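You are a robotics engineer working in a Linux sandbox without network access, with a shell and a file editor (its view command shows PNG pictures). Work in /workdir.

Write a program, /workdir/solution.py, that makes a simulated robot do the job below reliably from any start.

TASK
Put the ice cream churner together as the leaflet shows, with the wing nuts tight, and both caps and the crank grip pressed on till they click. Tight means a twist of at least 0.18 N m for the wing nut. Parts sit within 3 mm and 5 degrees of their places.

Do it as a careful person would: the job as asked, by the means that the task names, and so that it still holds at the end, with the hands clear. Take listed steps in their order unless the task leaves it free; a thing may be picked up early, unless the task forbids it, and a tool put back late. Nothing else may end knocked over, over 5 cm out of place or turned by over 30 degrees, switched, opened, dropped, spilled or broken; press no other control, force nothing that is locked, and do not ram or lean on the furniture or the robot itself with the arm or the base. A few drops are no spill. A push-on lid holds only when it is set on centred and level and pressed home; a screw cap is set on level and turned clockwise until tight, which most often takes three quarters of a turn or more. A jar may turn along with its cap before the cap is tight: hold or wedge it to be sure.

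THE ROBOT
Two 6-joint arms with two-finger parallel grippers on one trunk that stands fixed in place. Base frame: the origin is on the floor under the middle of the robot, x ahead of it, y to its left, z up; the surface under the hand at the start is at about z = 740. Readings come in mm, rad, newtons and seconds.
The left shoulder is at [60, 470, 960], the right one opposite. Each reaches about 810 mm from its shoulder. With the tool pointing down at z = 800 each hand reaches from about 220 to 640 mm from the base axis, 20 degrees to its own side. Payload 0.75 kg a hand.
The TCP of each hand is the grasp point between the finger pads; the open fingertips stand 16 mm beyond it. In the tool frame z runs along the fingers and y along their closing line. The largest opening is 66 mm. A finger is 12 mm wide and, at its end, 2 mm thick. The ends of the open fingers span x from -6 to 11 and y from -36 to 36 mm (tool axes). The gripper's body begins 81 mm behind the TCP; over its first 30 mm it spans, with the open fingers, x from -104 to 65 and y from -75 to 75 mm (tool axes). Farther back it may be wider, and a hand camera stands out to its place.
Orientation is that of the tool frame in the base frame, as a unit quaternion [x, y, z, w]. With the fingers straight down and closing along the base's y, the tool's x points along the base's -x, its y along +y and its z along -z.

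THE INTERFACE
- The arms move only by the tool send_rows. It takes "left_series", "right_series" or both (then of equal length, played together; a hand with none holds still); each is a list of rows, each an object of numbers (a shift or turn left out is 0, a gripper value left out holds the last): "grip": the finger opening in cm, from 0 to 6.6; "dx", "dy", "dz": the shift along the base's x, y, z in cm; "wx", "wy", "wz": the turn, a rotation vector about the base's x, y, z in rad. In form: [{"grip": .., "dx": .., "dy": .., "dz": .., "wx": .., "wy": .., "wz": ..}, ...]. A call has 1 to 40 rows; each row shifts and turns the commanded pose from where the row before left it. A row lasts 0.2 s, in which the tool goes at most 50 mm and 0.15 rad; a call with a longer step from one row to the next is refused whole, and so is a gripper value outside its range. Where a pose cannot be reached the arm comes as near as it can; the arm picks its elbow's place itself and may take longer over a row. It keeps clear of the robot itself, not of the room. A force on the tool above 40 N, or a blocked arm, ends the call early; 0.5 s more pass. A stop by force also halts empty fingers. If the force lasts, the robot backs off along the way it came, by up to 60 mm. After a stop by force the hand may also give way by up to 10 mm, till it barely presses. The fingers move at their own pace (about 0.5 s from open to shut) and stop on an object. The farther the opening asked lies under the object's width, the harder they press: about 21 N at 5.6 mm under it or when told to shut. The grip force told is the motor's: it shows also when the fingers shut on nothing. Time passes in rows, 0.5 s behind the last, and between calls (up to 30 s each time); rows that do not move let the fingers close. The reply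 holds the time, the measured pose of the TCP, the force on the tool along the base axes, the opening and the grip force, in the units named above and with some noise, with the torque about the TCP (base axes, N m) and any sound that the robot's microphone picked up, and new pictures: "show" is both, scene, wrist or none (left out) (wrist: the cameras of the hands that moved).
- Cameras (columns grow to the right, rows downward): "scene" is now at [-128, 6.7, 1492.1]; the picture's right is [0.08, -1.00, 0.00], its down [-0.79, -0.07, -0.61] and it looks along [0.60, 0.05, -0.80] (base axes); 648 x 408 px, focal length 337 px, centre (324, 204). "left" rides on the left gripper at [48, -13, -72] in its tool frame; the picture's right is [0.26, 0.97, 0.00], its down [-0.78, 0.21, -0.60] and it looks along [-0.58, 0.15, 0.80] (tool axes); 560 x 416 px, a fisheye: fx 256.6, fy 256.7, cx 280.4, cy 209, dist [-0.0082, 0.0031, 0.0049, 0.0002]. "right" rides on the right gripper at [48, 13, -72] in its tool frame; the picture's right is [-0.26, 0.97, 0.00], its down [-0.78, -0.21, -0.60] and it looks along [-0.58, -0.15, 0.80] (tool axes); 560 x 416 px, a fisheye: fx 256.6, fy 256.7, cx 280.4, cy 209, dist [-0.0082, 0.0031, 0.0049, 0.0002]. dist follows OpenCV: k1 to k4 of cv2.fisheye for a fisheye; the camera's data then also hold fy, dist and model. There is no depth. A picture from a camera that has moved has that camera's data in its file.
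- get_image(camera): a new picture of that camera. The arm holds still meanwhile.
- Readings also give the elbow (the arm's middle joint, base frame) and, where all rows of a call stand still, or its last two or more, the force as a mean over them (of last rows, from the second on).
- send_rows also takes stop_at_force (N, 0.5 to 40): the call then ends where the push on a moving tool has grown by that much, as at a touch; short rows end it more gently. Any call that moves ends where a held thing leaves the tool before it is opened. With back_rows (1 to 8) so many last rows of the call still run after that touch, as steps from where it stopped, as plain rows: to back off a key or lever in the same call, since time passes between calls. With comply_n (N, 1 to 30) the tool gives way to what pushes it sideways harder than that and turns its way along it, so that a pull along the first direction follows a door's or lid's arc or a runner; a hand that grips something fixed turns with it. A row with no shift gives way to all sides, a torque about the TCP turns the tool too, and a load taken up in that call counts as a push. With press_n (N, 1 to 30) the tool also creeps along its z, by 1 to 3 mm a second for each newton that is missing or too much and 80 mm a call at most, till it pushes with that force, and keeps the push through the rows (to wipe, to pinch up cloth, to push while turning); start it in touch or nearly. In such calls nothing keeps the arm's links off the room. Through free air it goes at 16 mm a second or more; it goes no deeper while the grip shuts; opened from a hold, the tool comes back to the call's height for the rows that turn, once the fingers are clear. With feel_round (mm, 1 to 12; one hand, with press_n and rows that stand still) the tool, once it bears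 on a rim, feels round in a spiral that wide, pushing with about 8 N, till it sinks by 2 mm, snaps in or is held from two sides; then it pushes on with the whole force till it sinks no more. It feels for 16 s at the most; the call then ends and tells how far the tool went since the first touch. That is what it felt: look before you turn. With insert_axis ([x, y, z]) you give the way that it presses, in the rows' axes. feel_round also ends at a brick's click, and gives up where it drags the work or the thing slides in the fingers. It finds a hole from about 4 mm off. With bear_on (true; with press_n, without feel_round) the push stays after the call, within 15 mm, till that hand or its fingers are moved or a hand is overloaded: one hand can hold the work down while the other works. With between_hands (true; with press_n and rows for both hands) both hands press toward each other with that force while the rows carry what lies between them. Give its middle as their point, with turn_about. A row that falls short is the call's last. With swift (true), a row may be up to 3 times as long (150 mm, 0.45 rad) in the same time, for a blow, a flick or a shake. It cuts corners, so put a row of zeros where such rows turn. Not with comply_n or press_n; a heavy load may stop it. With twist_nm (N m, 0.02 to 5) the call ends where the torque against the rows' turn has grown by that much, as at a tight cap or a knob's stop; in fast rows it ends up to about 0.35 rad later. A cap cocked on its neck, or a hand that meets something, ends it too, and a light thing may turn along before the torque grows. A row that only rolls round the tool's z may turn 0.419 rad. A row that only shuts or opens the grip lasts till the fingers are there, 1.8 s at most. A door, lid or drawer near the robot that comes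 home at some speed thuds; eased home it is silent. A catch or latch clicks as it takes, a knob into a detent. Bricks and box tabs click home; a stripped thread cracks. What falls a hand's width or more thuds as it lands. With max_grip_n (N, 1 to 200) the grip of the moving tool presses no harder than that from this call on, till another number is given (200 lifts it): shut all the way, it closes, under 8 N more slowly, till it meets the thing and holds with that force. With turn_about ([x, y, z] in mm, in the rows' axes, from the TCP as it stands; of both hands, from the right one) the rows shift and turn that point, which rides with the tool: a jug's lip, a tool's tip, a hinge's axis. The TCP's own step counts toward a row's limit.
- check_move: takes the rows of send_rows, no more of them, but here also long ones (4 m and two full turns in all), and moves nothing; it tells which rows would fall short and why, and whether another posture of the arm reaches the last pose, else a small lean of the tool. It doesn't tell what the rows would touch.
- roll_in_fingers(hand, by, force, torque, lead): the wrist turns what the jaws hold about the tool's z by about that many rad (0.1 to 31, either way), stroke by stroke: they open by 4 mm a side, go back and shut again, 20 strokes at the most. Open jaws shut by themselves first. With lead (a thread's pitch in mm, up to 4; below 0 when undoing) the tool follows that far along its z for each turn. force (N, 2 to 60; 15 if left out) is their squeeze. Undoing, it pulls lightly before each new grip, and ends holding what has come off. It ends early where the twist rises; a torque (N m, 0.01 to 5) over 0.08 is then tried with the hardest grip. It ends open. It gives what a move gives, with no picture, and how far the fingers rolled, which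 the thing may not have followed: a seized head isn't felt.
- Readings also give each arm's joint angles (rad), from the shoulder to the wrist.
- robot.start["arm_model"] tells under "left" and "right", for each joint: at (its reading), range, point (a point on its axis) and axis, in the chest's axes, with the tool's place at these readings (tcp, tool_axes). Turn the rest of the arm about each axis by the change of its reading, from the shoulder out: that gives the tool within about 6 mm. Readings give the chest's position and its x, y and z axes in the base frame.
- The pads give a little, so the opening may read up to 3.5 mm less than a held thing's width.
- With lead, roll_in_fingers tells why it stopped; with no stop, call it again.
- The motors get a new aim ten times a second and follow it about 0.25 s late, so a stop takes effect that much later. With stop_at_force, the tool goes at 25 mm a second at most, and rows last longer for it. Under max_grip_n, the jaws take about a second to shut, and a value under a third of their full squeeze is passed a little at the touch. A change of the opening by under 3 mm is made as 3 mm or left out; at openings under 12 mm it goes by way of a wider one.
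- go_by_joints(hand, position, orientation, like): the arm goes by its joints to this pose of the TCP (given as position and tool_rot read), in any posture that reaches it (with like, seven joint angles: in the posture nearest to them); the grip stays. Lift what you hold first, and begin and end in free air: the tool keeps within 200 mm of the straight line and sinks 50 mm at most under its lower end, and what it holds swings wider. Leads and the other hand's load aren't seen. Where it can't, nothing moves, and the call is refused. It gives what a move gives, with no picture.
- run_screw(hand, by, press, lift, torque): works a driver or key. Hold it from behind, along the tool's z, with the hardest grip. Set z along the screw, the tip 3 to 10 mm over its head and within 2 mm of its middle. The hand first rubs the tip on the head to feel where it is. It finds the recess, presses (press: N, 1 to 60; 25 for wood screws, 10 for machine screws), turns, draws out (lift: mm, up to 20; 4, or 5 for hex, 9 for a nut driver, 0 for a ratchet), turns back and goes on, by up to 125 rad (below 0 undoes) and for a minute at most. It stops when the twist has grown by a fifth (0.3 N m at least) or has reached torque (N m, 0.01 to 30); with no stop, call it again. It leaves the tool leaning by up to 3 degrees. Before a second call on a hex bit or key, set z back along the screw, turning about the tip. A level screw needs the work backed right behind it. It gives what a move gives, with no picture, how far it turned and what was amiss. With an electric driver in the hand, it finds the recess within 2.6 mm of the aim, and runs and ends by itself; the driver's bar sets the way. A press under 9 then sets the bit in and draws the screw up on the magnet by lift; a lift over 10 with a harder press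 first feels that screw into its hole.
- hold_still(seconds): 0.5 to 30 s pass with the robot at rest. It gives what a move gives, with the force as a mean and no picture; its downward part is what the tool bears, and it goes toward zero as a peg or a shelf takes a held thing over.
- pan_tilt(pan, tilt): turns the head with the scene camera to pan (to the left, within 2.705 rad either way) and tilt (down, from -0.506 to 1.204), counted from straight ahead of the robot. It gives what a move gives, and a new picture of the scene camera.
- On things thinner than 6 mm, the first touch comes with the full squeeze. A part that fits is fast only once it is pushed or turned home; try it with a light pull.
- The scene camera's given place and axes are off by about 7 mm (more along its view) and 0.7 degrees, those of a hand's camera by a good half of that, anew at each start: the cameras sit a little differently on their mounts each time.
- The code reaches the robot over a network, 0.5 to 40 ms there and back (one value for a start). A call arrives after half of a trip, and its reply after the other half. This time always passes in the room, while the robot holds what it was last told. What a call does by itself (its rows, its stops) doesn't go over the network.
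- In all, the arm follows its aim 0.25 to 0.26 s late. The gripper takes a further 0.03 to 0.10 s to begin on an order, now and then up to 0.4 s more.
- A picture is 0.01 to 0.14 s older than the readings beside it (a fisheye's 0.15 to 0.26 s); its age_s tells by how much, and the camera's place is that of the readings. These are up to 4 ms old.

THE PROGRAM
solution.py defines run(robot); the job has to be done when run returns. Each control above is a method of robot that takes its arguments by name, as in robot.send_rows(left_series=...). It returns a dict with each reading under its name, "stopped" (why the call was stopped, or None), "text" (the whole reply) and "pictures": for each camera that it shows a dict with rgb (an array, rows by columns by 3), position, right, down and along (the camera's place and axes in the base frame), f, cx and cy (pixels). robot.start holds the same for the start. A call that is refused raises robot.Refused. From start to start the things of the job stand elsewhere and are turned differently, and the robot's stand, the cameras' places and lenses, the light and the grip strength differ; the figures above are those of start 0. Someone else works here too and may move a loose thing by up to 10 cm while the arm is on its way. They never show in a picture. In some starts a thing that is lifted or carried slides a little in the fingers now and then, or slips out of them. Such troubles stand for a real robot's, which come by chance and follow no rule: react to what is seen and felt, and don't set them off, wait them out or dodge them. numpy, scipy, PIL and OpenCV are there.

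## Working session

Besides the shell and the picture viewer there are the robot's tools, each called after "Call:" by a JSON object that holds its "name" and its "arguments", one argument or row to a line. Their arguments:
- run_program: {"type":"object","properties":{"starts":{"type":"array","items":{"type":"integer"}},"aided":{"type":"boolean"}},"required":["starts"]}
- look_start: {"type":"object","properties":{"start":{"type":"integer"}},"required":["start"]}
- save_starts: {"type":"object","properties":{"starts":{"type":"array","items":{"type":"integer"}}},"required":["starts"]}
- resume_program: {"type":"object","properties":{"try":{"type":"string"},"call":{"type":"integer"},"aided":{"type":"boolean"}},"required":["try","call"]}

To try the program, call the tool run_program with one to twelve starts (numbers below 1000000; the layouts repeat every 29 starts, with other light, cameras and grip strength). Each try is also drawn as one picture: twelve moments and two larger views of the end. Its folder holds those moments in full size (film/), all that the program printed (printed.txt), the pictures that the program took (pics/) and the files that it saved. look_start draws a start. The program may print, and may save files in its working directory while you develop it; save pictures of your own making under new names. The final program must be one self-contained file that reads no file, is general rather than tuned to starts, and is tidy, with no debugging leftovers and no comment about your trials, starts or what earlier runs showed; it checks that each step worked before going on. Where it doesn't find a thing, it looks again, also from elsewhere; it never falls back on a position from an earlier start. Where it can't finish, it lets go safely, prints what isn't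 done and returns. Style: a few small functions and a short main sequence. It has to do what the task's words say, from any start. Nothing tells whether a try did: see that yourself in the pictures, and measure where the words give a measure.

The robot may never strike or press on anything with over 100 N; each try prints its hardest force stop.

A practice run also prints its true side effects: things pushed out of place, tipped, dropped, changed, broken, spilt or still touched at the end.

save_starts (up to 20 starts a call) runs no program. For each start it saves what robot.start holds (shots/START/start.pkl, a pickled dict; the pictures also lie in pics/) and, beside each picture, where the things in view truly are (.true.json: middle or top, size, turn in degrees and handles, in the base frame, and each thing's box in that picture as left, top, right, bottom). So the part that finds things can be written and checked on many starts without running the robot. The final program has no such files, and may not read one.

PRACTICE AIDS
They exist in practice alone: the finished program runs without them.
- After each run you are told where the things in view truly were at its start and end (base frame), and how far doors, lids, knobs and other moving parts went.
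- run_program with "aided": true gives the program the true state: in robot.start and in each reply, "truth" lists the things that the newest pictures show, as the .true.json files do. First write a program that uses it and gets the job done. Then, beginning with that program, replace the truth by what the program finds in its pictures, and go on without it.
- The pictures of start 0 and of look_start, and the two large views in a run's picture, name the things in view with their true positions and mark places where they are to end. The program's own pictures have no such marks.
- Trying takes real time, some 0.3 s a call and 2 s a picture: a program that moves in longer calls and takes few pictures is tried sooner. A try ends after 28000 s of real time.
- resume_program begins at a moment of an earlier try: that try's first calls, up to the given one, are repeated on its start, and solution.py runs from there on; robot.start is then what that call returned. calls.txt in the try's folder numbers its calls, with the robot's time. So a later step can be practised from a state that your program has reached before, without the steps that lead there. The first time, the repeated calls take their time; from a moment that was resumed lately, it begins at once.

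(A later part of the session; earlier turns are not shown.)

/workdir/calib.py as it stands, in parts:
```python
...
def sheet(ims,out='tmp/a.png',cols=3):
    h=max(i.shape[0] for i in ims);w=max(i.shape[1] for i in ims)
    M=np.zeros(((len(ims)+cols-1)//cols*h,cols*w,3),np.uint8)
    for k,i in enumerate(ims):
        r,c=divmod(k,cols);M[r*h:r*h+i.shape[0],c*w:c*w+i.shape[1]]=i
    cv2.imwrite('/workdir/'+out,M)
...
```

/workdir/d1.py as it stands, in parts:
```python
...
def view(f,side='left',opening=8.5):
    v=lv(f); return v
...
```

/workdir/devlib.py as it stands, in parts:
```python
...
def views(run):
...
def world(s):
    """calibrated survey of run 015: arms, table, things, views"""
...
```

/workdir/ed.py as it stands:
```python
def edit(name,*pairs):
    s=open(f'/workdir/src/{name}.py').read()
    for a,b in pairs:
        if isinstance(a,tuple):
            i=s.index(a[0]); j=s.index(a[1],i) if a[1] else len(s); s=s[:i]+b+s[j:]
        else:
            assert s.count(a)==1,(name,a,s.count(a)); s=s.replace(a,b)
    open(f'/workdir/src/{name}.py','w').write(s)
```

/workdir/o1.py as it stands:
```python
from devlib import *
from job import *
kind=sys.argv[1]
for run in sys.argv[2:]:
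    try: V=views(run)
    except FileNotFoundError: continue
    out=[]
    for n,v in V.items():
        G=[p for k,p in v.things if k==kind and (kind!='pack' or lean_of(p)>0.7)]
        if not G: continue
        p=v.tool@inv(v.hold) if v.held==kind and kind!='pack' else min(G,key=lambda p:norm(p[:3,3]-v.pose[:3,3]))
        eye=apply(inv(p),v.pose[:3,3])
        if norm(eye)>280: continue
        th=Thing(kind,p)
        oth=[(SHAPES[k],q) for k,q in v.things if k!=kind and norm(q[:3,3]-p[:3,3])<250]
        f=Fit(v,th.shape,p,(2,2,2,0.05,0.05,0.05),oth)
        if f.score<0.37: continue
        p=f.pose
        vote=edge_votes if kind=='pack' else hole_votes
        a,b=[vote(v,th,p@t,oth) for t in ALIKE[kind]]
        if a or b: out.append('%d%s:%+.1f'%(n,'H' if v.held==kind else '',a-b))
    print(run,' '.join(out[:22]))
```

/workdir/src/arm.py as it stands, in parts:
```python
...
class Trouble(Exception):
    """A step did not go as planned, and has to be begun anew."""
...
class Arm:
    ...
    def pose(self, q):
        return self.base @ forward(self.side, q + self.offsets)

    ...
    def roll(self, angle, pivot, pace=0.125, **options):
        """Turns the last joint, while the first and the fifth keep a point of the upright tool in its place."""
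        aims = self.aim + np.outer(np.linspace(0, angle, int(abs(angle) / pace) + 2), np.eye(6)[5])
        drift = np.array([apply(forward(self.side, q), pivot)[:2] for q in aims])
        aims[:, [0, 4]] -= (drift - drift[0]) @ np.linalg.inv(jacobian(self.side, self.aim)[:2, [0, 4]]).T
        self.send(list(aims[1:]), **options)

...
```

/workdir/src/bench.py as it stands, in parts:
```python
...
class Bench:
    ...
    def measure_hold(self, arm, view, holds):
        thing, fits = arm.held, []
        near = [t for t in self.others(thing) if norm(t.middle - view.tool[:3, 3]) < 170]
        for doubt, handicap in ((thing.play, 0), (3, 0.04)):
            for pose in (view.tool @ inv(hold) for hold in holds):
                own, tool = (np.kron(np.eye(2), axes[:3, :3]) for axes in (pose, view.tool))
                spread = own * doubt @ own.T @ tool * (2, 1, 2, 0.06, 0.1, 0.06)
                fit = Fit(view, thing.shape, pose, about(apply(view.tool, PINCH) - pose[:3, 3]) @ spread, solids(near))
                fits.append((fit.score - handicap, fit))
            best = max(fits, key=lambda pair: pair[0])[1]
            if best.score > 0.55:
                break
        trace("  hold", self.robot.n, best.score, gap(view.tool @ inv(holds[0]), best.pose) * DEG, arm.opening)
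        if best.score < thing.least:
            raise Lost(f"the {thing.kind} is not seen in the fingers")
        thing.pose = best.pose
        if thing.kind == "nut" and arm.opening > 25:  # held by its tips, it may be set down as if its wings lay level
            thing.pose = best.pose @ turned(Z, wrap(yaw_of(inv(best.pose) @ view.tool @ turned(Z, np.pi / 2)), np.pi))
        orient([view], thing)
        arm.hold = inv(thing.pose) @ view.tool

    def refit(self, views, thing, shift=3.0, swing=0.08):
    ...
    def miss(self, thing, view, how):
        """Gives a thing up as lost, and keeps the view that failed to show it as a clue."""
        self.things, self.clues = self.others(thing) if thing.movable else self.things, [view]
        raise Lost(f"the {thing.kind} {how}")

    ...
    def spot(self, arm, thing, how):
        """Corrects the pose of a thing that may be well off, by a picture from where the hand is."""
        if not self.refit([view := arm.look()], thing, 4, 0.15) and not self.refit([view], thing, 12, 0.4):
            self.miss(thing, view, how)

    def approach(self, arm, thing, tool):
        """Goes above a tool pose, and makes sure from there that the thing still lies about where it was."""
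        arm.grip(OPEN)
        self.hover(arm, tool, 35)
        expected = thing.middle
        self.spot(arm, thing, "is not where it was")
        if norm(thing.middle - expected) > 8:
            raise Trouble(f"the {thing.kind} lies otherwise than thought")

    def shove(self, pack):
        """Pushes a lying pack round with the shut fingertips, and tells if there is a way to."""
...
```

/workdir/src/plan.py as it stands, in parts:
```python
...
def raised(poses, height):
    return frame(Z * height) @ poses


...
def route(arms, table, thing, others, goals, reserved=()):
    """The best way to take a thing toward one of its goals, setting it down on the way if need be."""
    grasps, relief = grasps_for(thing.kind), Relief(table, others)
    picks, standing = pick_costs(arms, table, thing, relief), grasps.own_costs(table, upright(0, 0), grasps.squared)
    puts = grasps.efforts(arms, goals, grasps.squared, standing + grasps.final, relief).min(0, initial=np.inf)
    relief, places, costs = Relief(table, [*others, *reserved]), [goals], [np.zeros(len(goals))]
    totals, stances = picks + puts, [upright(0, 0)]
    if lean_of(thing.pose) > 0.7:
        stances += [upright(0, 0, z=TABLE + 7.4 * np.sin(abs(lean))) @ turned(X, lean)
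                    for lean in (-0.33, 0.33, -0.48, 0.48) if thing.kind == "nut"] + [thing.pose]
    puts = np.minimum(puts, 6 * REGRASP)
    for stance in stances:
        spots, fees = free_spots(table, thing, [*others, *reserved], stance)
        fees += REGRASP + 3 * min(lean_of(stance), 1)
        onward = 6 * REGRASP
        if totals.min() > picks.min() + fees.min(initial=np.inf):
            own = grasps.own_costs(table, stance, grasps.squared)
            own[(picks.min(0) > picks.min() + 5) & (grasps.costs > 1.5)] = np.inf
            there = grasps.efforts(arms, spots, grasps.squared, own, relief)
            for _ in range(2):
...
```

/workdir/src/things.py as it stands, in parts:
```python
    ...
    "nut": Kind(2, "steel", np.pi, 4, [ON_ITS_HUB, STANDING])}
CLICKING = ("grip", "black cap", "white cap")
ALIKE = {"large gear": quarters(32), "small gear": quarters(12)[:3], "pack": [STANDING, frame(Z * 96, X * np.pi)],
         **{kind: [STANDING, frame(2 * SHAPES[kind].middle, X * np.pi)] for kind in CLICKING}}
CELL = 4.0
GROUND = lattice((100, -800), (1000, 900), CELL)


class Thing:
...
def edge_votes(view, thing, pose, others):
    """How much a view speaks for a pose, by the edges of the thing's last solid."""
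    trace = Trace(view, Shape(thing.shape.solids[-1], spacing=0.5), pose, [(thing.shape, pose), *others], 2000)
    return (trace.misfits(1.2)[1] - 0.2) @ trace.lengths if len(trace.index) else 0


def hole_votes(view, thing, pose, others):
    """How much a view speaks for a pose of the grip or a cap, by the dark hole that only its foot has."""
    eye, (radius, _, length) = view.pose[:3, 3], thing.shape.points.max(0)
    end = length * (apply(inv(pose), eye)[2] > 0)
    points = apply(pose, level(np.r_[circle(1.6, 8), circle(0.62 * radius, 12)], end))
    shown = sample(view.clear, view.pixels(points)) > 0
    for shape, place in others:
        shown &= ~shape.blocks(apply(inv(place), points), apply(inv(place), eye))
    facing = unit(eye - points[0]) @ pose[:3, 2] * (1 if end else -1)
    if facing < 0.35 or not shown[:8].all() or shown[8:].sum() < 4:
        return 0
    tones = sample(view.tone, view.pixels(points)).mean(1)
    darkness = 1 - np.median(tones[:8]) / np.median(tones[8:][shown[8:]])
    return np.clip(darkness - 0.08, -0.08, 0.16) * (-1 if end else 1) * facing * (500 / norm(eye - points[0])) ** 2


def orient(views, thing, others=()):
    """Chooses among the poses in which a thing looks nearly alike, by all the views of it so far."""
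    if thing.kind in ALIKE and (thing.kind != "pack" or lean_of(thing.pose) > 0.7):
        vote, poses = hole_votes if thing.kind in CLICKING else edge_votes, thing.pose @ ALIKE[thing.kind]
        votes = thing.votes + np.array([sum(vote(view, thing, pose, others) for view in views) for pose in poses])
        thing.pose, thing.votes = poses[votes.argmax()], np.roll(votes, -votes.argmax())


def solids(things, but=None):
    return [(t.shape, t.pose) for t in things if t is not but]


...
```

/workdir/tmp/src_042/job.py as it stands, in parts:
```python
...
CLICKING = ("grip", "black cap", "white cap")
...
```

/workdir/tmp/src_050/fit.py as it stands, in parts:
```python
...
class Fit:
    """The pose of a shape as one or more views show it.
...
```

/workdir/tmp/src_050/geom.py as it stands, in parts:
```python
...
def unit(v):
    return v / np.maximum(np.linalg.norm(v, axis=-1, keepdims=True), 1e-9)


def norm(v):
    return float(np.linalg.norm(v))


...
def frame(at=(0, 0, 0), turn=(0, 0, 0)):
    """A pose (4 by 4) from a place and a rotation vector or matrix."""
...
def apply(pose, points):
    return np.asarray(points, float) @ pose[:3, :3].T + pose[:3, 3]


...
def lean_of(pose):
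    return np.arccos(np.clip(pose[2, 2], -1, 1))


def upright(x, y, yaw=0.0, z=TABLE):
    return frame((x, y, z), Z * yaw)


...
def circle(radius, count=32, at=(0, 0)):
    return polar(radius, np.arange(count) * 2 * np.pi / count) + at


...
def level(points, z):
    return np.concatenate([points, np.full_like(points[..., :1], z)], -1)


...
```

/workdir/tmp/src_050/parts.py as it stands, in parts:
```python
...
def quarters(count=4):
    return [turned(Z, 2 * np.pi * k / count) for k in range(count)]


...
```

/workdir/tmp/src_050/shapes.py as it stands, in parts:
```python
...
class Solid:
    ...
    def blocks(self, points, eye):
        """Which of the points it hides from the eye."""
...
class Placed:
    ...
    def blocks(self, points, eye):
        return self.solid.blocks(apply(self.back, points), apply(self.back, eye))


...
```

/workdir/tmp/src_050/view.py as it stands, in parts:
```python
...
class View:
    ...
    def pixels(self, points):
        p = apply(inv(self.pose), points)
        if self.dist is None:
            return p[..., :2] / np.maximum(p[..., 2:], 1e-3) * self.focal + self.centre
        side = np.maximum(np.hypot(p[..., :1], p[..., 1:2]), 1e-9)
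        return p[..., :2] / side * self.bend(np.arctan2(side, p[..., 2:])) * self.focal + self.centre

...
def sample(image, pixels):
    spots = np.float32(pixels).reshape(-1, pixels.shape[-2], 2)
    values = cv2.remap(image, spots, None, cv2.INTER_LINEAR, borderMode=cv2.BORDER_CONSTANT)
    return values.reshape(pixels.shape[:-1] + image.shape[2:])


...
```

```bash
cd /workdir && export OMP_NUM_THREADS=1 OPENBLAS_NUM_THREADS=1 && python3 - <<'EOF'
from ed import edit
edit('things',
(('CLICKING = (','CELL = 4.0'),'''CLICKING = ("grip", "black cap", "white cap")
Ends = namedtuple("Ends", "length x rim on_top")  # a mark on one end face: where it is, and the radius of a plain rim
ENDS = {"pack": Ends(96, 56.4, 8, True), "grip": Ends(45, 0, 6, False), "black cap": Ends(16, 0, 5.4, False),
        "white cap": Ends(16, 0, 4.6, False)}
ALIKE = {"large gear": quarters(32), "small gear": quarters(12)[:3],
         **{kind: [STANDING, frame(Z * ends.length, X * np.pi)] for kind, ends in ENDS.items()}}
'''),
(('def hole_votes(','def solids('),'''def end_votes(view, thing, pose, others):
    """How much a view speaks for a pose, by the hole or the stub that marks one end of the thing."""
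    eye, ends = view.pose[:3, 3], ENDS[thing.kind]
    top = apply(inv(pose), eye)[2] > 0
    points = apply(pose, level(np.r_[circle(1.6, 8), circle(ends.rim, 12)] + (ends.x, 0), ends.length * top))
    facing, shown = unit(eye - points[0]) @ pose[:3, 2] * (2 * top - 1), sample(view.clear, view.pixels(points)) > 0
    for shape, place in others:
        shown &= ~shape.blocks(apply(inv(place), points), apply(inv(place), eye))
    if facing < 0.3 or not shown[:8].all() or shown[8:].sum() < 4:
        return 0
    tones = sample(view.tone, view.pixels(points))
    middle, rim = np.median(tones[:8], 0), np.median(tones[8:][shown[8:]], 0)
    marked = min(norm(middle - rim) / norm(rim) - 0.09, 0.12) * facing * (500 / norm(eye - points[0])) ** 2
    return marked if top == ends.on_top else -marked


def orient(views, thing, others=()):
    """Chooses among the poses in which a thing looks nearly alike, by all the views of it so far."""
    if thing.kind in ALIKE and (thing.kind != "pack" or lean_of(thing.pose) > 0.7):
        vote, poses = end_votes if thing.kind in ENDS else edge_votes, thing.pose @ ALIKE[thing.kind]
        votes = thing.votes + np.array([sum(vote(view, thing, pose, others) for view in views) for pose in poses])
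        thing.pose, thing.votes = poses[votes.argmax()], np.roll(votes, -votes.argmax())


'''))
s=open('o1.py').read().replace("edge_votes if kind=='pack' else hole_votes","end_votes").replace("    out=[]\n","    out=[]; V={n:v for n,v in V.items()}\n").replace("    print(run,' '.join(out[:22]))","    print(run,' '.join(out[:22]),flush=True); del V").replace("if norm(eye)>280","if norm(eye)>(330 if kind=='pack' else 230)").replace("        if f.score<0.37: continue","        v.maps=None\n        if f.score<0.37: continue")
open('o1.py','w').write(s)
EOF
timeout 550 python3 o1.py grip 042_start37 042_start39 042_start41 052_start48 052_start49 052_start51 > tmp/o_g.txt & timeout 550 python3 o1.py pack 042_start42 044_start5 047_start5 049_start10 050_start10 052_start47 052_start51 > tmp/o_p.txt; wait; cat tmp/o_g.txt tmp/o_p.txt
```

```text
042_start37 51:+1.2 64:+2.6 73H:+3.4 76H:+4.2 83:+2.5 96:+4.9 103:+5.0 1110:+2.5 1117H:+3.9 1119H:+4.7 1121H:+3.4 1123H:+3.6 1127H:+3.9 1135:+2.5 1150:+1.6 1152:+1.9 1154:+1.6 1160:+1.7 1168:+2.1 1181:+0.8 1183:+2.9 1185:+1.7
042_start39 729:+0.6 863:+0.8 871:+0.9 1141:+1.7 1143:+3.1 1145:+3.6 1148:+5.9 1197:+4.6 1212:+1.9 1214:+3.2 1216:+3.5 1221:+5.4 1271:+0.8 1273:+1.1 1287:+1.9 1289:+2.9 1291:+3.4 1295:+5.5 1305:+3.9 1324:+6.5 1327:+7.6 1329:+6.5
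042_start41 420:-0.4 617:-2.0 625:-2.0 628:-0.5 879:+1.5 881:+2.0 883:+2.6 888:+4.2 923:+1.0 940:+1.1 955:+1.3 957:+1.7 959:+2.4 964:+4.5 967:+4.8 1002:+2.2 1035:+1.5 1037:+2.0 1039:+2.6 1044:+4.5 1047:+4.6 1058:+2.7
052_start48 778:-0.3 786:+0.3 877:+1.4 879:+2.4 881:+2.8 887:+5.0 895:+3.0 908:+0.6 910:+2.4 912:+2.0 914:+2.4 922:+2.4
052_start49 494:-0.8 504:-1.6 948:+2.1 957H:-8.9 960H:-9.1 962H:-9.2 964H:-9.0 969H:-9.0 973H:-9.0 977H:-9.0 981H:-9.0 986H:-9.0 990H:-9.0 995H:-9.0 999H:-9.0 1013:+2.0 1020H:-8.8 1023H:-8.8 1025H:-8.8 1027H:-8.7 1030H:-8.7 1035H:-8.7
052_start51 1102:+1.1 1117:+2.0 1119:+2.1 1121:+2.8 1127:+4.3 1135:+3.0 1152:+4.2 1156:+4.7 1164:+3.7
042_start42 667:+0.2
044_start5 116:+2.1
047_start5 128:+1.4
049_start10 117:+0.7 124:+0.6 274:+0.7 291:+0.1 476:+0.1 587:+0.1
050_start10 274:+1.6
052_start47 
052_start51 
```

```bash
cd /workdir && export OMP_NUM_THREADS=1 OPENBLAS_NUM_THREADS=1 && cat > o2.py <<'EOF'
from devlib import *
from calib import sheet
from job import *
ims=[]
for run,ns in (('052_start47',(279,294,320)),('052_start51',(316,334,406)),('047_start5',(109,117,128)),('049_start10',(117,183,245))):
    V=views(run)
    for n in ns:
        v=V[n]; p=min([p for k,p in v.things if k=='pack' and lean_of(p)>0.7],key=lambda p:norm(p[:3,3]-v.pose[:3,3]))
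        p=Fit(v,SHAPES['pack'],p,(4,4,1,0.02,0.02,0.1)).pose
        A=v.pixels(apply(p,SHAPES['pack'].points)); c=(A.min(0)+A.max(0))/2; r=(A.max(0)-A.min(0)).max()/2+15; size=400; s=size/(2*r); lo=c-r
        im=cv2.warpAffine(v.rgb[...,::-1].copy(),np.array([[s,0,-lo[0]*s],[0,s,-lo[1]*s]]),(size,size),flags=cv2.INTER_CUBIC)
        for z,col in ((98,(0,255,255)),(-2,(0,0,255))):
            q=v.pixels(apply(p,[(56.4,0,z)]))[0]; cv2.circle(im,tuple(((q-lo)*s).astype(int)),22,col,1)
        cv2.putText(im,run[-2:]+' %d'%n,(4,14),0,0.5,(0,255,255),1); ims.append(im)
sheet(ims,cols=4)
EOF
python3 o2.py
```

```text
(no output)
```

View /workdir/tmp/a.png

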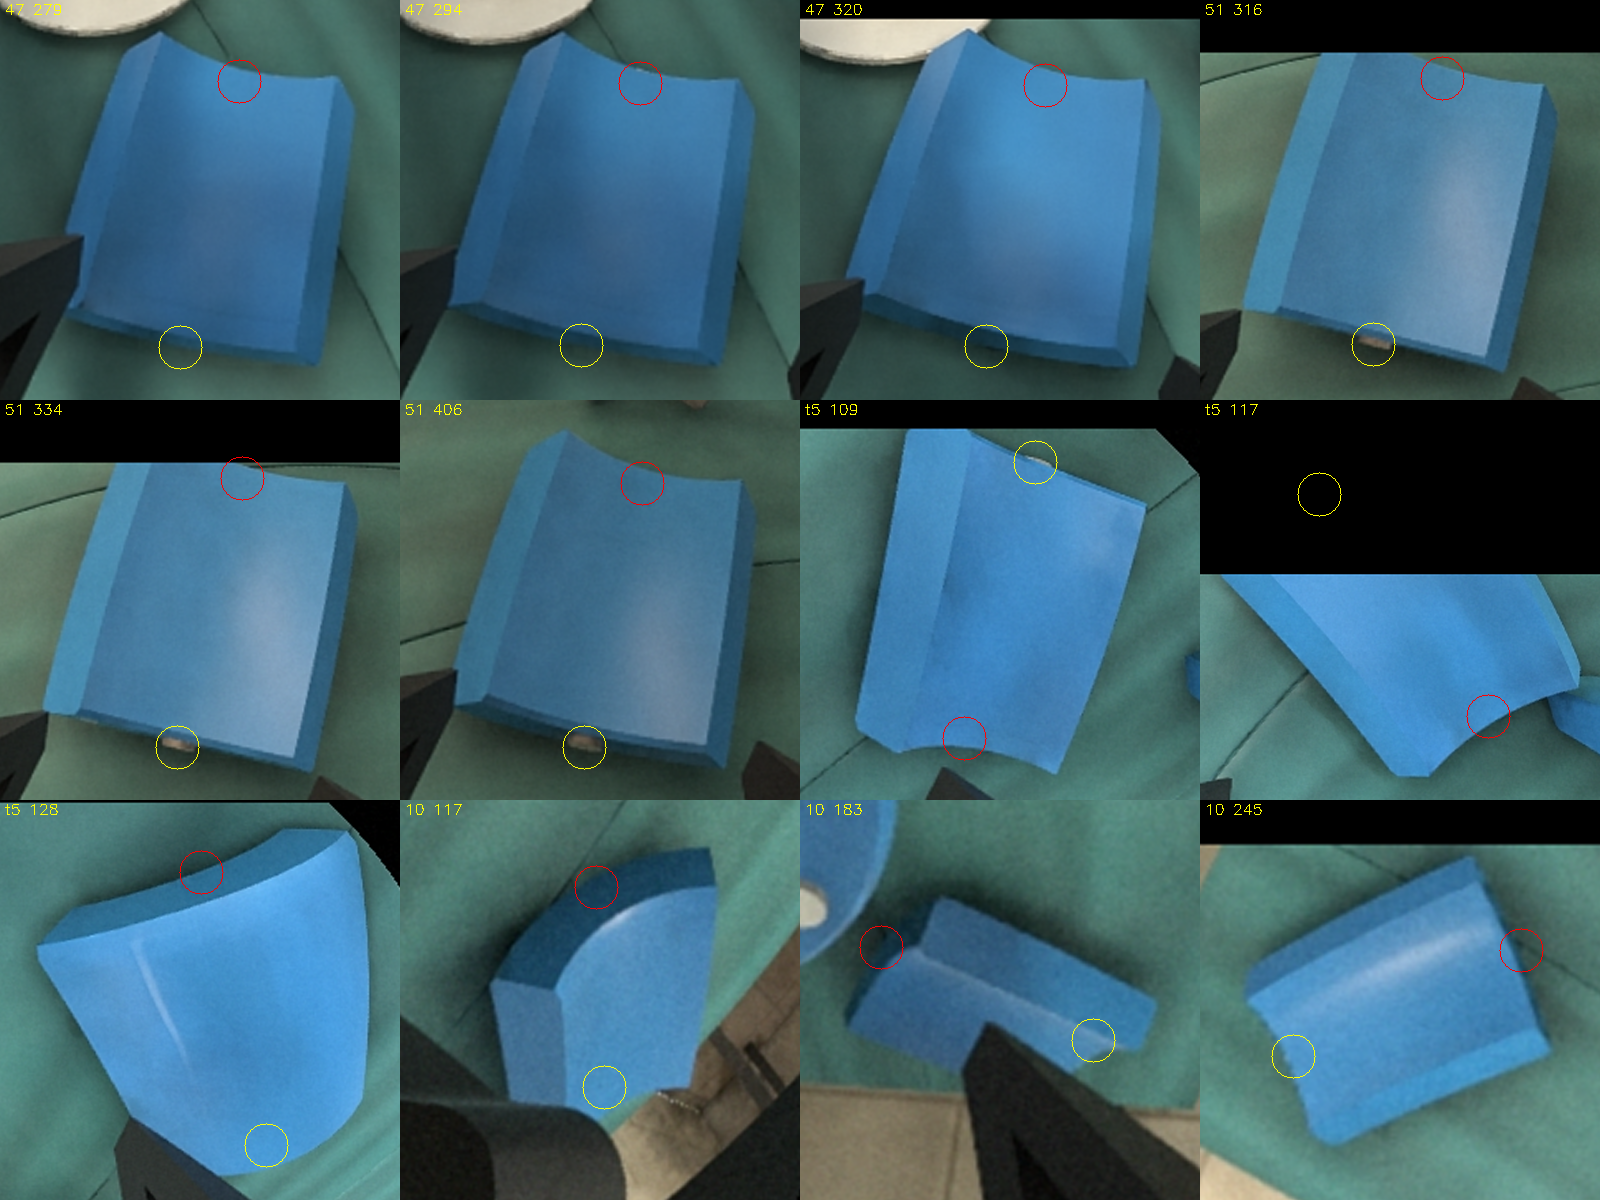

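```bash
cd /workdir && export OMP_NUM_THREADS=1 OPENBLAS_NUM_THREADS=1 && python3 - <<'EOF'
from ed import edit
edit('things',
(('CLICKING = (','CELL = 4.0'),'''CLICKING = ("grip", "black cap", "white cap")
ALIKE = {"large gear": quarters(32), "small gear": quarters(12)[:3], "pack": [STANDING, frame(Z * 96, X * np.pi)],
         **{kind: [STANDING, frame(2 * SHAPES[kind].middle, X * np.pi)] for kind in CLICKING}}
'''),
(('def end_votes(','def solids('),'''def hole_votes(view, thing, pose, others):
    """How much a view speaks for a pose of the grip or a cap, by the dark hole that only its foot has."""
    eye, (radius, _, length) = view.pose[:3, 3], thing.shape.points.max(0)
    top = apply(inv(pose), eye)[2] > 0
    points = apply(pose, level(np.r_[circle(1, 4), circle(0.28 * radius, 8), circle(0.6 * radius, 12)], length * top))
    facing, shown = unit(eye - points[0]) @ pose[:3, 2] * (2 * top - 1), sample(view.clear, view.pixels(points)) > 0
    for shape, place in others:
        shown &= ~shape.blocks(apply(inv(place), points), apply(inv(place), eye))
    if facing < 0.3 or not shown[:12].all() or shown.sum() < 16:
        return 0
    tones = sample(view.tone, view.pixels(points)).mean(1)
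    darkness = 1 - np.sort(tones[:12])[2] / np.median(tones[12:][shown[12:]])
    return min(darkness - 0.1, 0.14) * (1 - 2 * top) * facing * (500 / norm(eye - points[0])) ** 2


def orient(views, thing, others=()):
    """Chooses among the poses in which a thing looks nearly alike, by all the views of it so far."""
    if thing.kind in ALIKE and (thing.kind != "pack" or lean_of(thing.pose) > 0.7):
        vote, poses = hole_votes if thing.kind in CLICKING else edge_votes, thing.pose @ ALIKE[thing.kind]
        votes = thing.votes + np.array([sum(vote(view, thing, pose, others) for view in views) for pose in poses])
        thing.pose, thing.votes = poses[votes.argmax()], np.roll(votes, -votes.argmax())


'''))
s=open('o1.py').read().replace("vote=end_votes","vote=edge_votes if kind=='pack' else hole_votes")
open('o1.py','w').write(s)
EOF
timeout 550 python3 o1.py grip 042_start39 042_start41 042_start56 052_start48 052_start49 052_start51 > tmp/o_g.txt & timeout 550 python3 o1.py "black cap" 042_start56 052_start48 052_start46 > tmp/o_b.txt; wait; cat tmp/o_g.txt tmp/o_b.txt; cat c8.py
```

```text
042_start39 729:+1.5 863:+0.9 871:+1.3 1141:+2.4 1143:+3.2 1145:+2.6 1148:+7.6 1197:+4.0 1212:+2.0 1214:+2.8 1216:+2.6 1221:+6.2 1271:+0.9 1273:+1.2 1287:+2.0 1289:+3.1 1291:+3.1 1295:+6.0 1305:+2.7 1324:+5.0 1327:+7.6 1329:+8.4
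042_start41 420:-1.3 617:-2.7 625:-2.4 628:-0.4 879:+1.7 881:+1.9 883:+2.5 888:+4.8 923:+3.2 940:+1.2 955:+1.7 957:+2.0 959:+2.5 964:+5.5 967:+5.1 1002:+1.1 1035:+1.8 1037:+2.2 1039:+2.8 1044:+5.5 1047:+4.9 1058:+2.8
042_start56 53:+1.4 60:+1.4 424:+2.6 431:+2.6 601:+1.3 604:+1.0 616:+2.7 623:+2.7 756:+1.2 765:+1.4 816:+3.3 823H:+6.9 826H:+5.1 828H:+5.1 830H:+4.3 835H:+5.8 842:+2.1 856:+1.9 858:+1.8 872:+2.0
052_start48 778:+0.2 786:+0.6 877:+1.4 879:+2.5 881:+2.5 887:+4.9 895:+2.7 908:+0.7 910:+2.6 912:+2.3 914:+2.1 922:+1.9
052_start49 494:+0.8 504:+2.1 948:-5.3 957H:-10.5 960H:-10.6 962H:-10.8 964H:-10.6 969H:-10.6 973H:-10.6 977H:-10.6 981H:-10.6 986H:-10.6 990H:-10.6 995H:-10.6 999H:-10.6 1013:-5.2 1020H:-10.4 1023H:-10.3 1025H:-10.4 1027H:-10.2 1030H:-10.2 1035H:-10.2
052_start51 1102:+0.8 1117:+1.8 1119:+1.6 1121:+2.6 1127:+6.5 1135:+3.0 1152:+3.7 1156:+5.6 1164:+4.3
042_start56 53:+2.1 60:+2.1 404:+0.9 411:+0.8 414:+1.3 421:+1.3 435:+2.1 443:+2.6 626:+2.8 634:+2.7 756:+1.9 765:+2.1 816:+0.2 846:+2.7 854H:+5.9 856H:+5.8 858H:+5.8 860H:+5.9 864H:+5.3 872:+2.5 888:+4.3 892:+7.2
052_start48 72:+0.9 79:+0.9 93:+0.6 100:+0.6 416:+0.6 424:+0.6 576:+1.0 583:+1.1 594:+1.1 601:+1.1 615:+1.5 622:+1.6 868:+2.9 875H:+7.5 877H:+5.2 879H:+4.9 881H:+6.6 887H:+5.5 895:+3.2 908:+1.1 910:+2.0 912:+2.4
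052_start46 399:+0.5 407:+0.6 798:+1.4 860:+2.7 867H:+5.4 869H:+5.3 871H:+5.0 875H:+5.5 883:+2.6 896:+1.4 898:+3.6 900:+2.9 902:+3.6 910:+3.0
from c4 import *
from tune import *
import surv
def offline(s):
    arms={}
    for side in SIDES:
        a=arms[side]=Arm.__new__(Arm); a.side=side; a.mount=camera_mount(side); a.correct(np.zeros(12))
    V=[]
    for side,q,op,pic in surv.survey(s):
        v=View(pic)
        if side!='scene': mask_fingers(v,camera_mount(side),op); v.arm,v.q=arms[side],q
        V.append(v)
    return list(arms.values()),V
if __name__=='__main__':
  for s in map(int,sys.argv[1:]):
    t0=time.time(); arms,V=offline(s); table,things=understand(arms,V[0],V[1:]); T=[Thing(k,p) for k,p in truth(s)]
    a=np.array([f.middle[:2] for f in things]); b=np.array([min((t for t in T if t.kind==f.kind),key=lambda t:norm(t.middle-f.middle)).middle[:2] for f in things])
    ok=np.linalg.norm(a-b,axis=1)<15; c=b[ok].mean(0); za=(a-c)@[1,1j]; zb=(b-c)@[1,1j]; sh=(za-zb)[ok].mean(); k=((za-sh)*zb.conj())[ok].sum()/(abs(zb[ok])**2).sum()
    print(s,len(things),'shift %.1f %.1f scale %.4f rot %.2f'%(sh.real,sh.imag,abs(k),np.angle(k)*57.3),'res',np.round(abs(za-sh-k*zb),1),'%.0fs'%(time.time()-t0))
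    print('    nuts',[(round(lean_of(t.pose)*57.3),round(np.arcsin(t.pose[2,0])*57.3),round(apply(t.pose,t.shape.points)[:,2].min()-740,1)) for t in things if t.kind in('nut','bridge')])
    import devlib; devlib.Saver(open(f'tmp/w{s}.pkl','wb')).dump((arms,table,things))
    for arm in arms:
        r=np.array([gap(v.pose,arm.pose(v.q)@arm.mount) for v in V if v.arm is arm])*DEG
        print('   ',arm.offsets*57.3,arm.errors[6:]*DEG,'m',gap(camera_mount(arm.side),arm.mount)*DEG,'r %.2f %.2f'%(np.sqrt((r[:,:3]**2).mean()),np.sqrt((r[:,3:]**2).mean())))
```

```bash
cd /workdir && export OMP_NUM_THREADS=1 OPENBLAS_NUM_THREADS=1 && ls tmp/w*.pkl; cat > o3.py <<'EOF'
from devlib import *
from job import *
import glob
for f in sorted(glob.glob('tmp/w*.pkl')):
    s=int(f[5:-4])
    try: arms,table,things,V=world(s)
    except Exception as e: print(s,e); continue
    for kind in CLICKING:
        t=[t for t in things if t.kind==kind][0]
        print(s,kind,[round(float(hole_votes(v,t,t.pose,solids(things,t))-hole_votes(v,t,t.pose@ALIKE[kind][1],solids(things,t))),1) for v in V[1:]])
EOF
python3 o3.py
```

```text
tmp/w0.pkl
tmp/w1.pkl
tmp/w10.pkl
tmp/w11.pkl
tmp/w13.pkl
tmp/w2.pkl
tmp/w3.pkl
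tmp/w4.pkl
tmp/w6.pkl
tmp/w7.pkl
tmp/w8.pkl
tmp/w9.pkl
0 grip [0.0, 0.0, 0.0, 0.0, 0.0, 0.0, 0.0, 0.0, 0.0, 0.0, 0.0, 0.0, 0.0, 0.0, 0.0, 0.0]
0 black cap [0.0, 0.1, 0.1, 0.1, 0.1, 0.0, 0.0, 0.1, 0.0, 0.0, 0.1, 0.1, 0.2, 0.0, 0.0, 0.0]
0 white cap [0.0, 0.0, 0.0, 0.0, 0.1, 0.0, 0.2, 0.0, 0.0, 0.0, 0.3, 0.4, 0.0, 0.3, 0.0, 0.4]
1 grip [0.0, 0.0, 0.0, 0.0, 0.0, 0.0, -0.0, 0.0, 0.0, 0.0, 0.0, 0.0, 0.0, 0.0, 0.0, -0.1]
1 black cap [0.0, 0.0, 0.0, 0.0, 0.0, 0.0, 0.0, 0.0, 0.0, 0.0, 0.4, 0.5, 0.0, 0.3, 0.0, 0.5]
1 white cap [0.0, 0.0, 0.0, 0.0, 0.0, 0.0, 0.2, 0.0, 0.0, 0.0, 0.3, 0.5, 0.0, 0.3, 0.0, 0.5]
10 grip [0.0, 0.0, 0.0, 0.0, 0.0, 0.0, 0.0, 0.0, 0.0, 0.0, 0.0, 0.0, 0.0, -0.0, 0.0, 0.0]
10 black cap [0.0, 0.0, 0.0, 0.0, 0.0, 0.0, 0.0, 0.0, 0.1, 0.1, 0.0, 0.0, 0.3, 0.1, 0.0, 0.1]
10 white cap [0.0, 0.0, 0.0, 0.0, 0.0, 0.0, 0.1, 0.0, 0.3, 0.4, 0.5, 0.6, 0.0, 0.4, 0.2, 0.4]
11 grip [0.0, 0.0, 0.0, 0.0, 0.0, 0.0, 0.0, 0.0, 0.0, 0.0, -0.0, 0.0, 0.0, 0.0, 0.0, 0.0]
11 black cap [0.0, 0.0, 0.0, 0.0, 0.1, 0.0, 0.0, 0.0, 0.0, 0.0, 0.4, 0.6, 0.0, 0.4, 0.3, 0.6]
11 white cap [0.0, 0.0, 0.1, 0.1, 0.2, 0.0, 0.0, 0.0, 0.0, 0.0, 0.0, 0.4, 0.0, 0.5, 0.5, 0.6]
13 grip [0.0, 0.0, 0.0, 0.0, 0.0, 0.0, 0.0, 0.0, 0.0, 0.0, 0.0, 0.0, 0.0, 0.0, 0.0, 0.0]
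13 black cap [0.0, 0.0, 0.2, 0.2, 0.4, 0.0, 0.2, 0.2, 0.0, 0.0, -0.0, 0.1, 0.2, 0.0, 0.2, 0.1]
13 white cap [0.0, 0.0, 0.2, 0.2, 0.3, 0.0, 0.4, 0.3, 0.0, 0.0, 0.2, 0.2, 0.0, 0.0, 0.4, 0.3]
2 grip [0.0, 0.0, 0.0, 0.0, -0.1, 0.0, 0.0, 0.0, 0.0, 0.2, 0.2, 0.0, 0.0, 0.0, 0.0, 0.0]
2 black cap [0.0, 0.0, 0.3, 0.3, 0.0, 0.6, 0.4, 0.4, 0.0, 0.0, 0.0, 0.1, 0.2, 0.0, 0.2, 0.1]
2 white cap [0.0, 0.0, 0.0, 0.0, 0.1, 0.0, 0.0, 0.0, 0.0, 0.0, 0.3, 0.5, 0.0, 0.3, 0.0, 0.3]
3 grip [0.0, 0.0, -0.0, 0.1, 0.0, 0.0, 0.3, 0.0, 0.0, 0.0, 0.0, 0.0, 0.0, 0.0, 0.0, 0.0]
3 black cap [0.0, 0.0, 0.0, 0.0, 0.0, 0.0, 0.2, 0.0, 0.0, 0.0, 0.0, 0.3, 0.0, 0.5, 0.0, 0.5]
3 white cap [0.0, 0.0, 0.1, 0.1, 0.2, 0.0, 0.0, 0.0, 0.0, 0.0, 0.0, 0.5, 0.0, 0.5, 0.5, 0.5]
4 grip [0.0, 0.0, 0.0, 0.0, 0.0, 0.0, 0.0, 0.0, -0.0, 0.1, 0.0, 0.0, 0.1, 0.0, 0.0, -0.0]
4 black cap [0.0, 0.0, 0.0, 0.0, 0.0, 0.0, 0.0, 0.0, 0.2, 0.3, 0.0, 0.0, 0.0, 0.0, 0.0, 0.1]
4 white cap [0.0, 0.0, 0.0, 0.0, 0.0, 0.0, 0.0, 0.0, 0.0, 0.4, 0.0, 0.0, 0.0, 0.0, 0.0, 0.1]
6 grip [0.0, 0.0, 0.0, 0.0, -0.1, 0.0, 0.1, 0.0, 0.0, 0.0, 0.0, 0.0, 0.0, 0.0, -0.1, 0.1]
6 black cap [0.0, 0.0, 0.0, 0.1, 0.1, 0.0, 0.1, 0.0, 0.2, 0.2, 0.4, 0.5, 0.0, 0.4, 0.2, 0.3]
6 white cap [0.0, 0.0, 0.1, 0.2, 0.0, 0.0, 0.5, 0.2, 0.0, 0.0, 0.2, 0.3, 0.0, 0.5, 0.6, 0.4]
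7 grip [0.0, 0.0, 0.0, 0.0, 0.2, 0.0, 0.0, 0.0, 0.0, 0.0, 0.0, 0.0, 0.0, 0.0, -0.0, 0.0]
7 black cap [0.0, 0.0, 0.2, 0.0, 0.0, 0.5, 0.6, 0.3, 0.0, 0.0, 0.0, 0.0, 0.0, 0.0, 0.5, 0.0]
7 white cap [0.0, 0.0, 0.0, 0.2, 0.3, 0.0, 0.3, 0.2, 0.0, 0.0, 0.3, 0.3, 0.5, 0.5, 0.4, 0.3]
8 grip [0.0, 0.0, 0.0, 0.0, 0.0, 0.0, 0.0, 0.0, 0.0, 0.0, 0.0, 0.0, 0.0, 0.0, 0.0, 0.0]
8 black cap [0.0, 0.0, 0.0, 0.0, 0.1, 0.0, 0.0, 0.0, 0.0, 0.0, 0.4, 0.5, 0.0, 0.4, 0.3, 0.4]
8 white cap [0.0, 0.0, 0.0, 0.0, 0.3, 0.0, 0.5, 0.2, 0.0, 0.0, 0.2, 0.3, 0.0, 0.6, 0.4, 0.3]
9 grip [0.0, 0.0, 0.0, 0.0, 0.0, 0.0, 0.0, 0.0, 0.0, 0.0, 0.0, 0.0, 0.0, 0.0, 0.0, 0.0]
9 black cap [0.0, 0.0, 0.0, 0.0, 0.0, 0.0, 0.0, 0.0, 0.5, 0.0, 0.4, 0.6, 0.0, 0.1, 0.0, 0.4]
9 white cap [0.0, 0.0, 0.0, 0.1, 0.0, 0.0, 0.2, 0.0, 0.0, 0.0, 0.0, 0.6, 0.0, 0.0, 0.0, 0.5]
```

```bash
cd /workdir && export OMP_NUM_THREADS=1 OPENBLAS_NUM_THREADS=1 && python3 - <<'EOF'
from ed import edit
edit('things',
(('def orient(','def solids('),'''def orient(views, thing, others=()):
    """Chooses among the poses in which a thing looks nearly alike, by all the views of it so far."""
    if thing.kind not in ALIKE or thing.kind == "pack" and lean_of(thing.pose) < 0.7:
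        return
    poses = thing.pose @ ALIKE[thing.kind]
    votes = thing.votes + np.zeros(len(poses))
    for (i, pose), view in product(enumerate(poses), views):
        if thing.kind in CLICKING:
            pose = Fit(view, thing.shape, pose, (1, 1, 0.5, 0, 0, 0), others, wide=False).pose
            votes[i] += 60 * hole_votes(view, thing, pose, others)
        votes[i] += edge_votes(view, thing, pose, others)
    thing.pose, thing.votes = poses[votes.argmax()], np.roll(votes, -votes.argmax())


'''))
edit('bench',
('''        orient([view], thing)
        arm.hold = inv(thing.pose) @ view.tool
''','''        before = thing.pose
        orient([view], thing)
        thing.origin, arm.hold = thing.origin @ inv(before) @ thing.pose, inv(thing.pose) @ view.tool
        if before[:3, 2] @ thing.pose[:3, 2] < 0:
            raise Trouble(f"the {thing.kind} is held the wrong way up")
'''),
('''        self.spot(arm, thing, "is not where it was")
        if norm''','''        orient([self.spot(arm, thing, "is not where it was")], thing, solids(self.things, thing))
        if norm'''),
('''        expected = thing.middle
        orient''','''        expected = thing.pose
        orient'''),
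('''        if norm(thing.middle - expected) > 8:
            raise Trouble(f"the {thing.kind} lies otherwise than thought")

    def shove''','''        if norm(gap(expected, thing.pose)[:3]) > 8:
            raise Trouble(f"the {thing.kind} lies otherwise than thought")

    def shove'''),
('''            self.miss(thing, view, how)
''','''            self.miss(thing, view, how)
        return view
'''))
edit('plan',('''for lean in (-0.33, 0.33, -0.48, 0.48) if thing.kind == "nut"] + [thing.pose]
''','''for lean in (-0.33, 0.33, -0.48, 0.48) if thing.kind == "nut"]
        stances += [thing.pose if lean_of(thing.pose) < 2.4 else raised(upright(0, 0), thing.shape.points.max(0)[0]) @ LYING]
'''))
EOF
sed -n "$(grep -n 'left the tool' runs/052_start51/printed.txt | head -1| cut -d: -f1),+75p" runs/052_start51/printed.txt | cut -c1-150; grep -h "stub \|raised" runs/04[4-9]*/printed.txt runs/050*/printed.txt
```

```text
Trying again: stopped in row 6 (left hand): the held thing left the tool; the commanded pose is now the measured one. @ 217
  churner 0.54 [0.53 1.18 0.09 0.02 0.02 0.11] 1
stock [('pack', 0.12), ('lid', 0.6), ('bridge', 0.75), ('can', 0.61), ('dasher', 0.56), ('small gear', 0.66), ('rest', 0.7), ('grip', 0.72), ('white c
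  found pack 0.59 [440.25 277.54 755.24] 1.58
STATE 258 real 789 s cpu 145 s rss 426
carry 258 pack left 5.37 [584.9  181.14 789.5 ]
  see 262 pack 0.78 [ 0.38  0.24 -0.88 -0.05 -0.01  1.54]
  shut 21.4 21 [-0.04 -0.24  1.8 ] 32.9
  hold 269 0.72 [-1.12 -0.41 -0.31 -0.42  0.56 -0.19] 21.4
  hold 272 0.72 [ 2.68 -4.24 -0.22 -2.93 -1.9  -0.51] 21.4
  see 279 pack 0.71 [-0.92 -0.05 -1.   -0.06  0.16 -0.14]
STATE 279 real 856 s cpu 148 s rss 426
carry 279 pack left 0.77 [530.71 538.73 788.35]
  see 282 pack 0.66 [-0.03  0.09 -0.02 -0.02  0.08  0.66]
  shut 21.4 21 [ 0.58 -0.09  0.63] 33.3
  hold 290 0.68 [-0.43 -0.4   1.16 -0.3   0.87  0.32] 21.4
  hold 293 0.7 [ 0.02 -0.04  0.03 -0.09 -0.02  0.03] 21.4
  hold 295 0.69 [-0.15  0.21 -0.1   0.15  0.07 -0.01] 21.4
  churner 0.61 [ 0.04 -0.3   0.12  0.01 -0.02 -0.09] 1
  see 295 tub 0.58 [-0.08 -0.12  0.34  0.02 -0.03  0.01]
  hold 301 0.72 [-0.09  0.   -0.04 -0.02  0.05  0.02] 21.4
  over 82 [-0.85  0.89 80.14  0.21  0.19 -0.02]
  sink 69.0 [ 0.13 -1.   69.1  -0.14 -0.03  0.02] [2.2, -4.9, 0.1]
  sink 61.0 [-0.07  0.33 61.19  0.08  0.11 -0.16] [-2.3, 6.3, -4.1]
  sink 48.0 [ 0.22  1.28 49.22  0.14  0.   -0.09] [-2.7, 9.9, -3.5]
  sink 29.61 [-0.66  0.64 28.55  0.14  0.04  0.05] [0.9, -0.8, -1.7]
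  sink 10.0 [-0.8  -0.48 10.61 -0.04  0.09 -0.  ] [1.4, -3.7, -0.7]
  sink 1.0 [-0.24  1.08  1.14  0.19  0.02  0.08] [-0.5, 1.5, -1.4]
  sink -0.5 [-1.63  0.45  1.44  0.27  0.14 -0.18] [-3.8, 10.1, -1.3]
  hold 309 0.7 [ 0.08 -0.1   0.03 -0.13 -0.03  0.11] 21.4
  home [-1.44  0.23  1.57  0.12  0.09 -0.06]
  churner 0.49 [-0.61 -0.58  0.    0.01 -0.   -0.57] 1
  see 313 pack 0.71 [-0.73  0.55  0.4  -0.01  0.    0.26]
STATE 313 real 924 s cpu 151 s rss 426
carry 313 pack left inf [440.25 277.54 755.24]
raising 1.82 (np.int64(0), np.int64(8)) left
  see 316 pack 0.72 [ 0.68 -0.83 -1.89  0.14 -0.1  -0.65]
  stub 325 0.0 [ 4.19  0.67 -4.64] 25.3
Trying again: the fingers missed the pack's stub. @ 325
STATE 328 real 947 s cpu 152 s rss 426
carry 328 pack left inf [440.76 276.35 753.38]
raising 1.82 (np.int64(0), np.int64(8)) left
  see 331 pack 0.72 [-13.68   9.28   0.12   0.26  -0.07  -0.78]
Trying again: the pack lies otherwise than thought. @ 331
STATE 331 real 951 s cpu 153 s rss 426
carry 331 pack left inf [426.82 285.28 753.44]
raising 1.79 (np.int64(0), np.int64(8)) left
  see 334 pack 0.71 [-0.01 -0.16  0.13 -0.04  0.02  0.03]
  stub 343 0.0 [ 3.97  0.39 -4.24] 26.1
Trying again: the fingers missed the pack's stub. @ 343
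STATE 346 real 967 s cpu 154 s rss 426
carry 346 pack left inf [426.81 285.11 753.57]
raising 1.79 (np.int64(0), np.int64(8)) left
  see 349 pack 0.73 [-15.51   7.34  -0.07  -0.2    0.13   1.01]
Trying again: the pack lies otherwise than thought. @ 349
STATE 349 real 970 s cpu 155 s rss 426
carry 349 pack left inf [411.6  293.02 753.49]
raising 1.78 (np.int64(3), np.int64(8)) left
  see 352 pack 0.71 [ 0.14 -0.1   0.02  0.01 -0.02  0.07]
  stub 361 8.9 [ 2.73  0.75 -5.28] 32.7
Trying again: stopped in row 7 (left hand): the held thing left the tool; the commanded pose is now the measured one. @ 362
  churner 0.56 [ 0.5   1.14  0.51  0.02 -0.01  0.42] 1
stock [('lid', 0.58), ('bridge', 0.73), ('can', 0.54), ('dasher', 0.15), ('small gear', 0.66), ('rest', 0.7), ('grip', 0.73), ('white cap', 0.58), ('b
  found pack 0.58 [375.66 315.49 756.74] 1.55
  found dasher 0.45 [255.2  370.32 826.  ] 0.0
STATE 403 real 1119 s cpu 191 s rss 426
carry 403 pack left inf [375.66 315.49 756.74]
raising 1.7 (np.int64(0), np.int64(2)) left
  see 406 pack 0.43 [ 2.93  1.25 -1.14 -1.77  0.99 -0.19]
  stub 415 0.0 [ 3.86 -0.15 -3.97] 25.3
Trying again: the fingers missed the pack's stub. @ 415
STATE 418 real 1158 s cpu 192 s rss 426
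carry 418 pack left inf [377.65 315.05 755.54]
raising 1.7 (np.int64(0), np.int64(2)) left
  see 421 pack 0.51 [-16.09   7.39  -1.37   0.95  -0.55   1.19]
Trying again: the pack lies otherwise than thought. @ 421
  stub 123 8.5 [-0.89  0.32 -2.55] 32.1
  raised 124 8.5 [-0.69  2.85 -1.18  1.03  0.3   0.38]
    tell('raised')
raised 125 stub [434.26 285.01 839.11] [442.06 284.74 836.93] middle-stub [ 32.74  -2.01 -47.11] [ 24.94  -1.74 -44.93] {'centre': [467.0, 283.0, 792.0], 'size': [31.0, 84.0, 99.0], 'yaw': -160.0, 'tilt': 22, 'foot_top_z': [736.0, 848.0]} 8.5 32.2
lifted 127 stub [433.2  287.87 846.64] [440.98 287.63 844.4 ] middle-stub [ 32.8   -1.87 -47.64] [ 25.02  -1.63 -45.4 ] {'centre': [466.0, 286.0, 799.0], 'size': [31.0, 84.0, 99.0], 'yaw': -160.0, 'tilt': 21, 'foot_top_z': [743.0, 855.0]} 8.5 31.9
grip 15 129 stub [432.69 288.02 847.07] [440.47 287.77 844.81] middle-stub [ 24.31  -2.02 -51.07] [ 16.53  -1.77 -48.81] {'centre': [457.0, 286.0, 796.0], 'size': [31.0, 84.0, 99.0], 'yaw': -160.0, 'tilt': 10, 'foot_top_z': [742.0, 849.0]} 8.8 16.6
  stub 148 0.0 [ 0.31  0.92 -2.76] 25.1
TROUBLE the fingers missed the pack's stub 148
  stub 148 8.8 [-1.23  0.16 -2.93] 31.9
  raised 149 8.8 [-0.1  -0.35  4.7  -0.34 -0.08  0.18]
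  stub 229 8.9 [ 1.99 -0.01 -1.66] 25.9
  stub 281 8.6 [ 0.8  -1.29 -4.44] 25.9
  raised 282 8.6 [-2.14 -0.63  4.5  -0.9   0.53 -0.13]
  stub 301 8.9 [ 0.95 -0.22 -2.55] 26.3
  stub 355 8.9 [ 1.48  0.88 -1.71] 26.0
  raised 356 8.9 [-0.27 -1.    3.87 -0.33  0.18  0.33]
```

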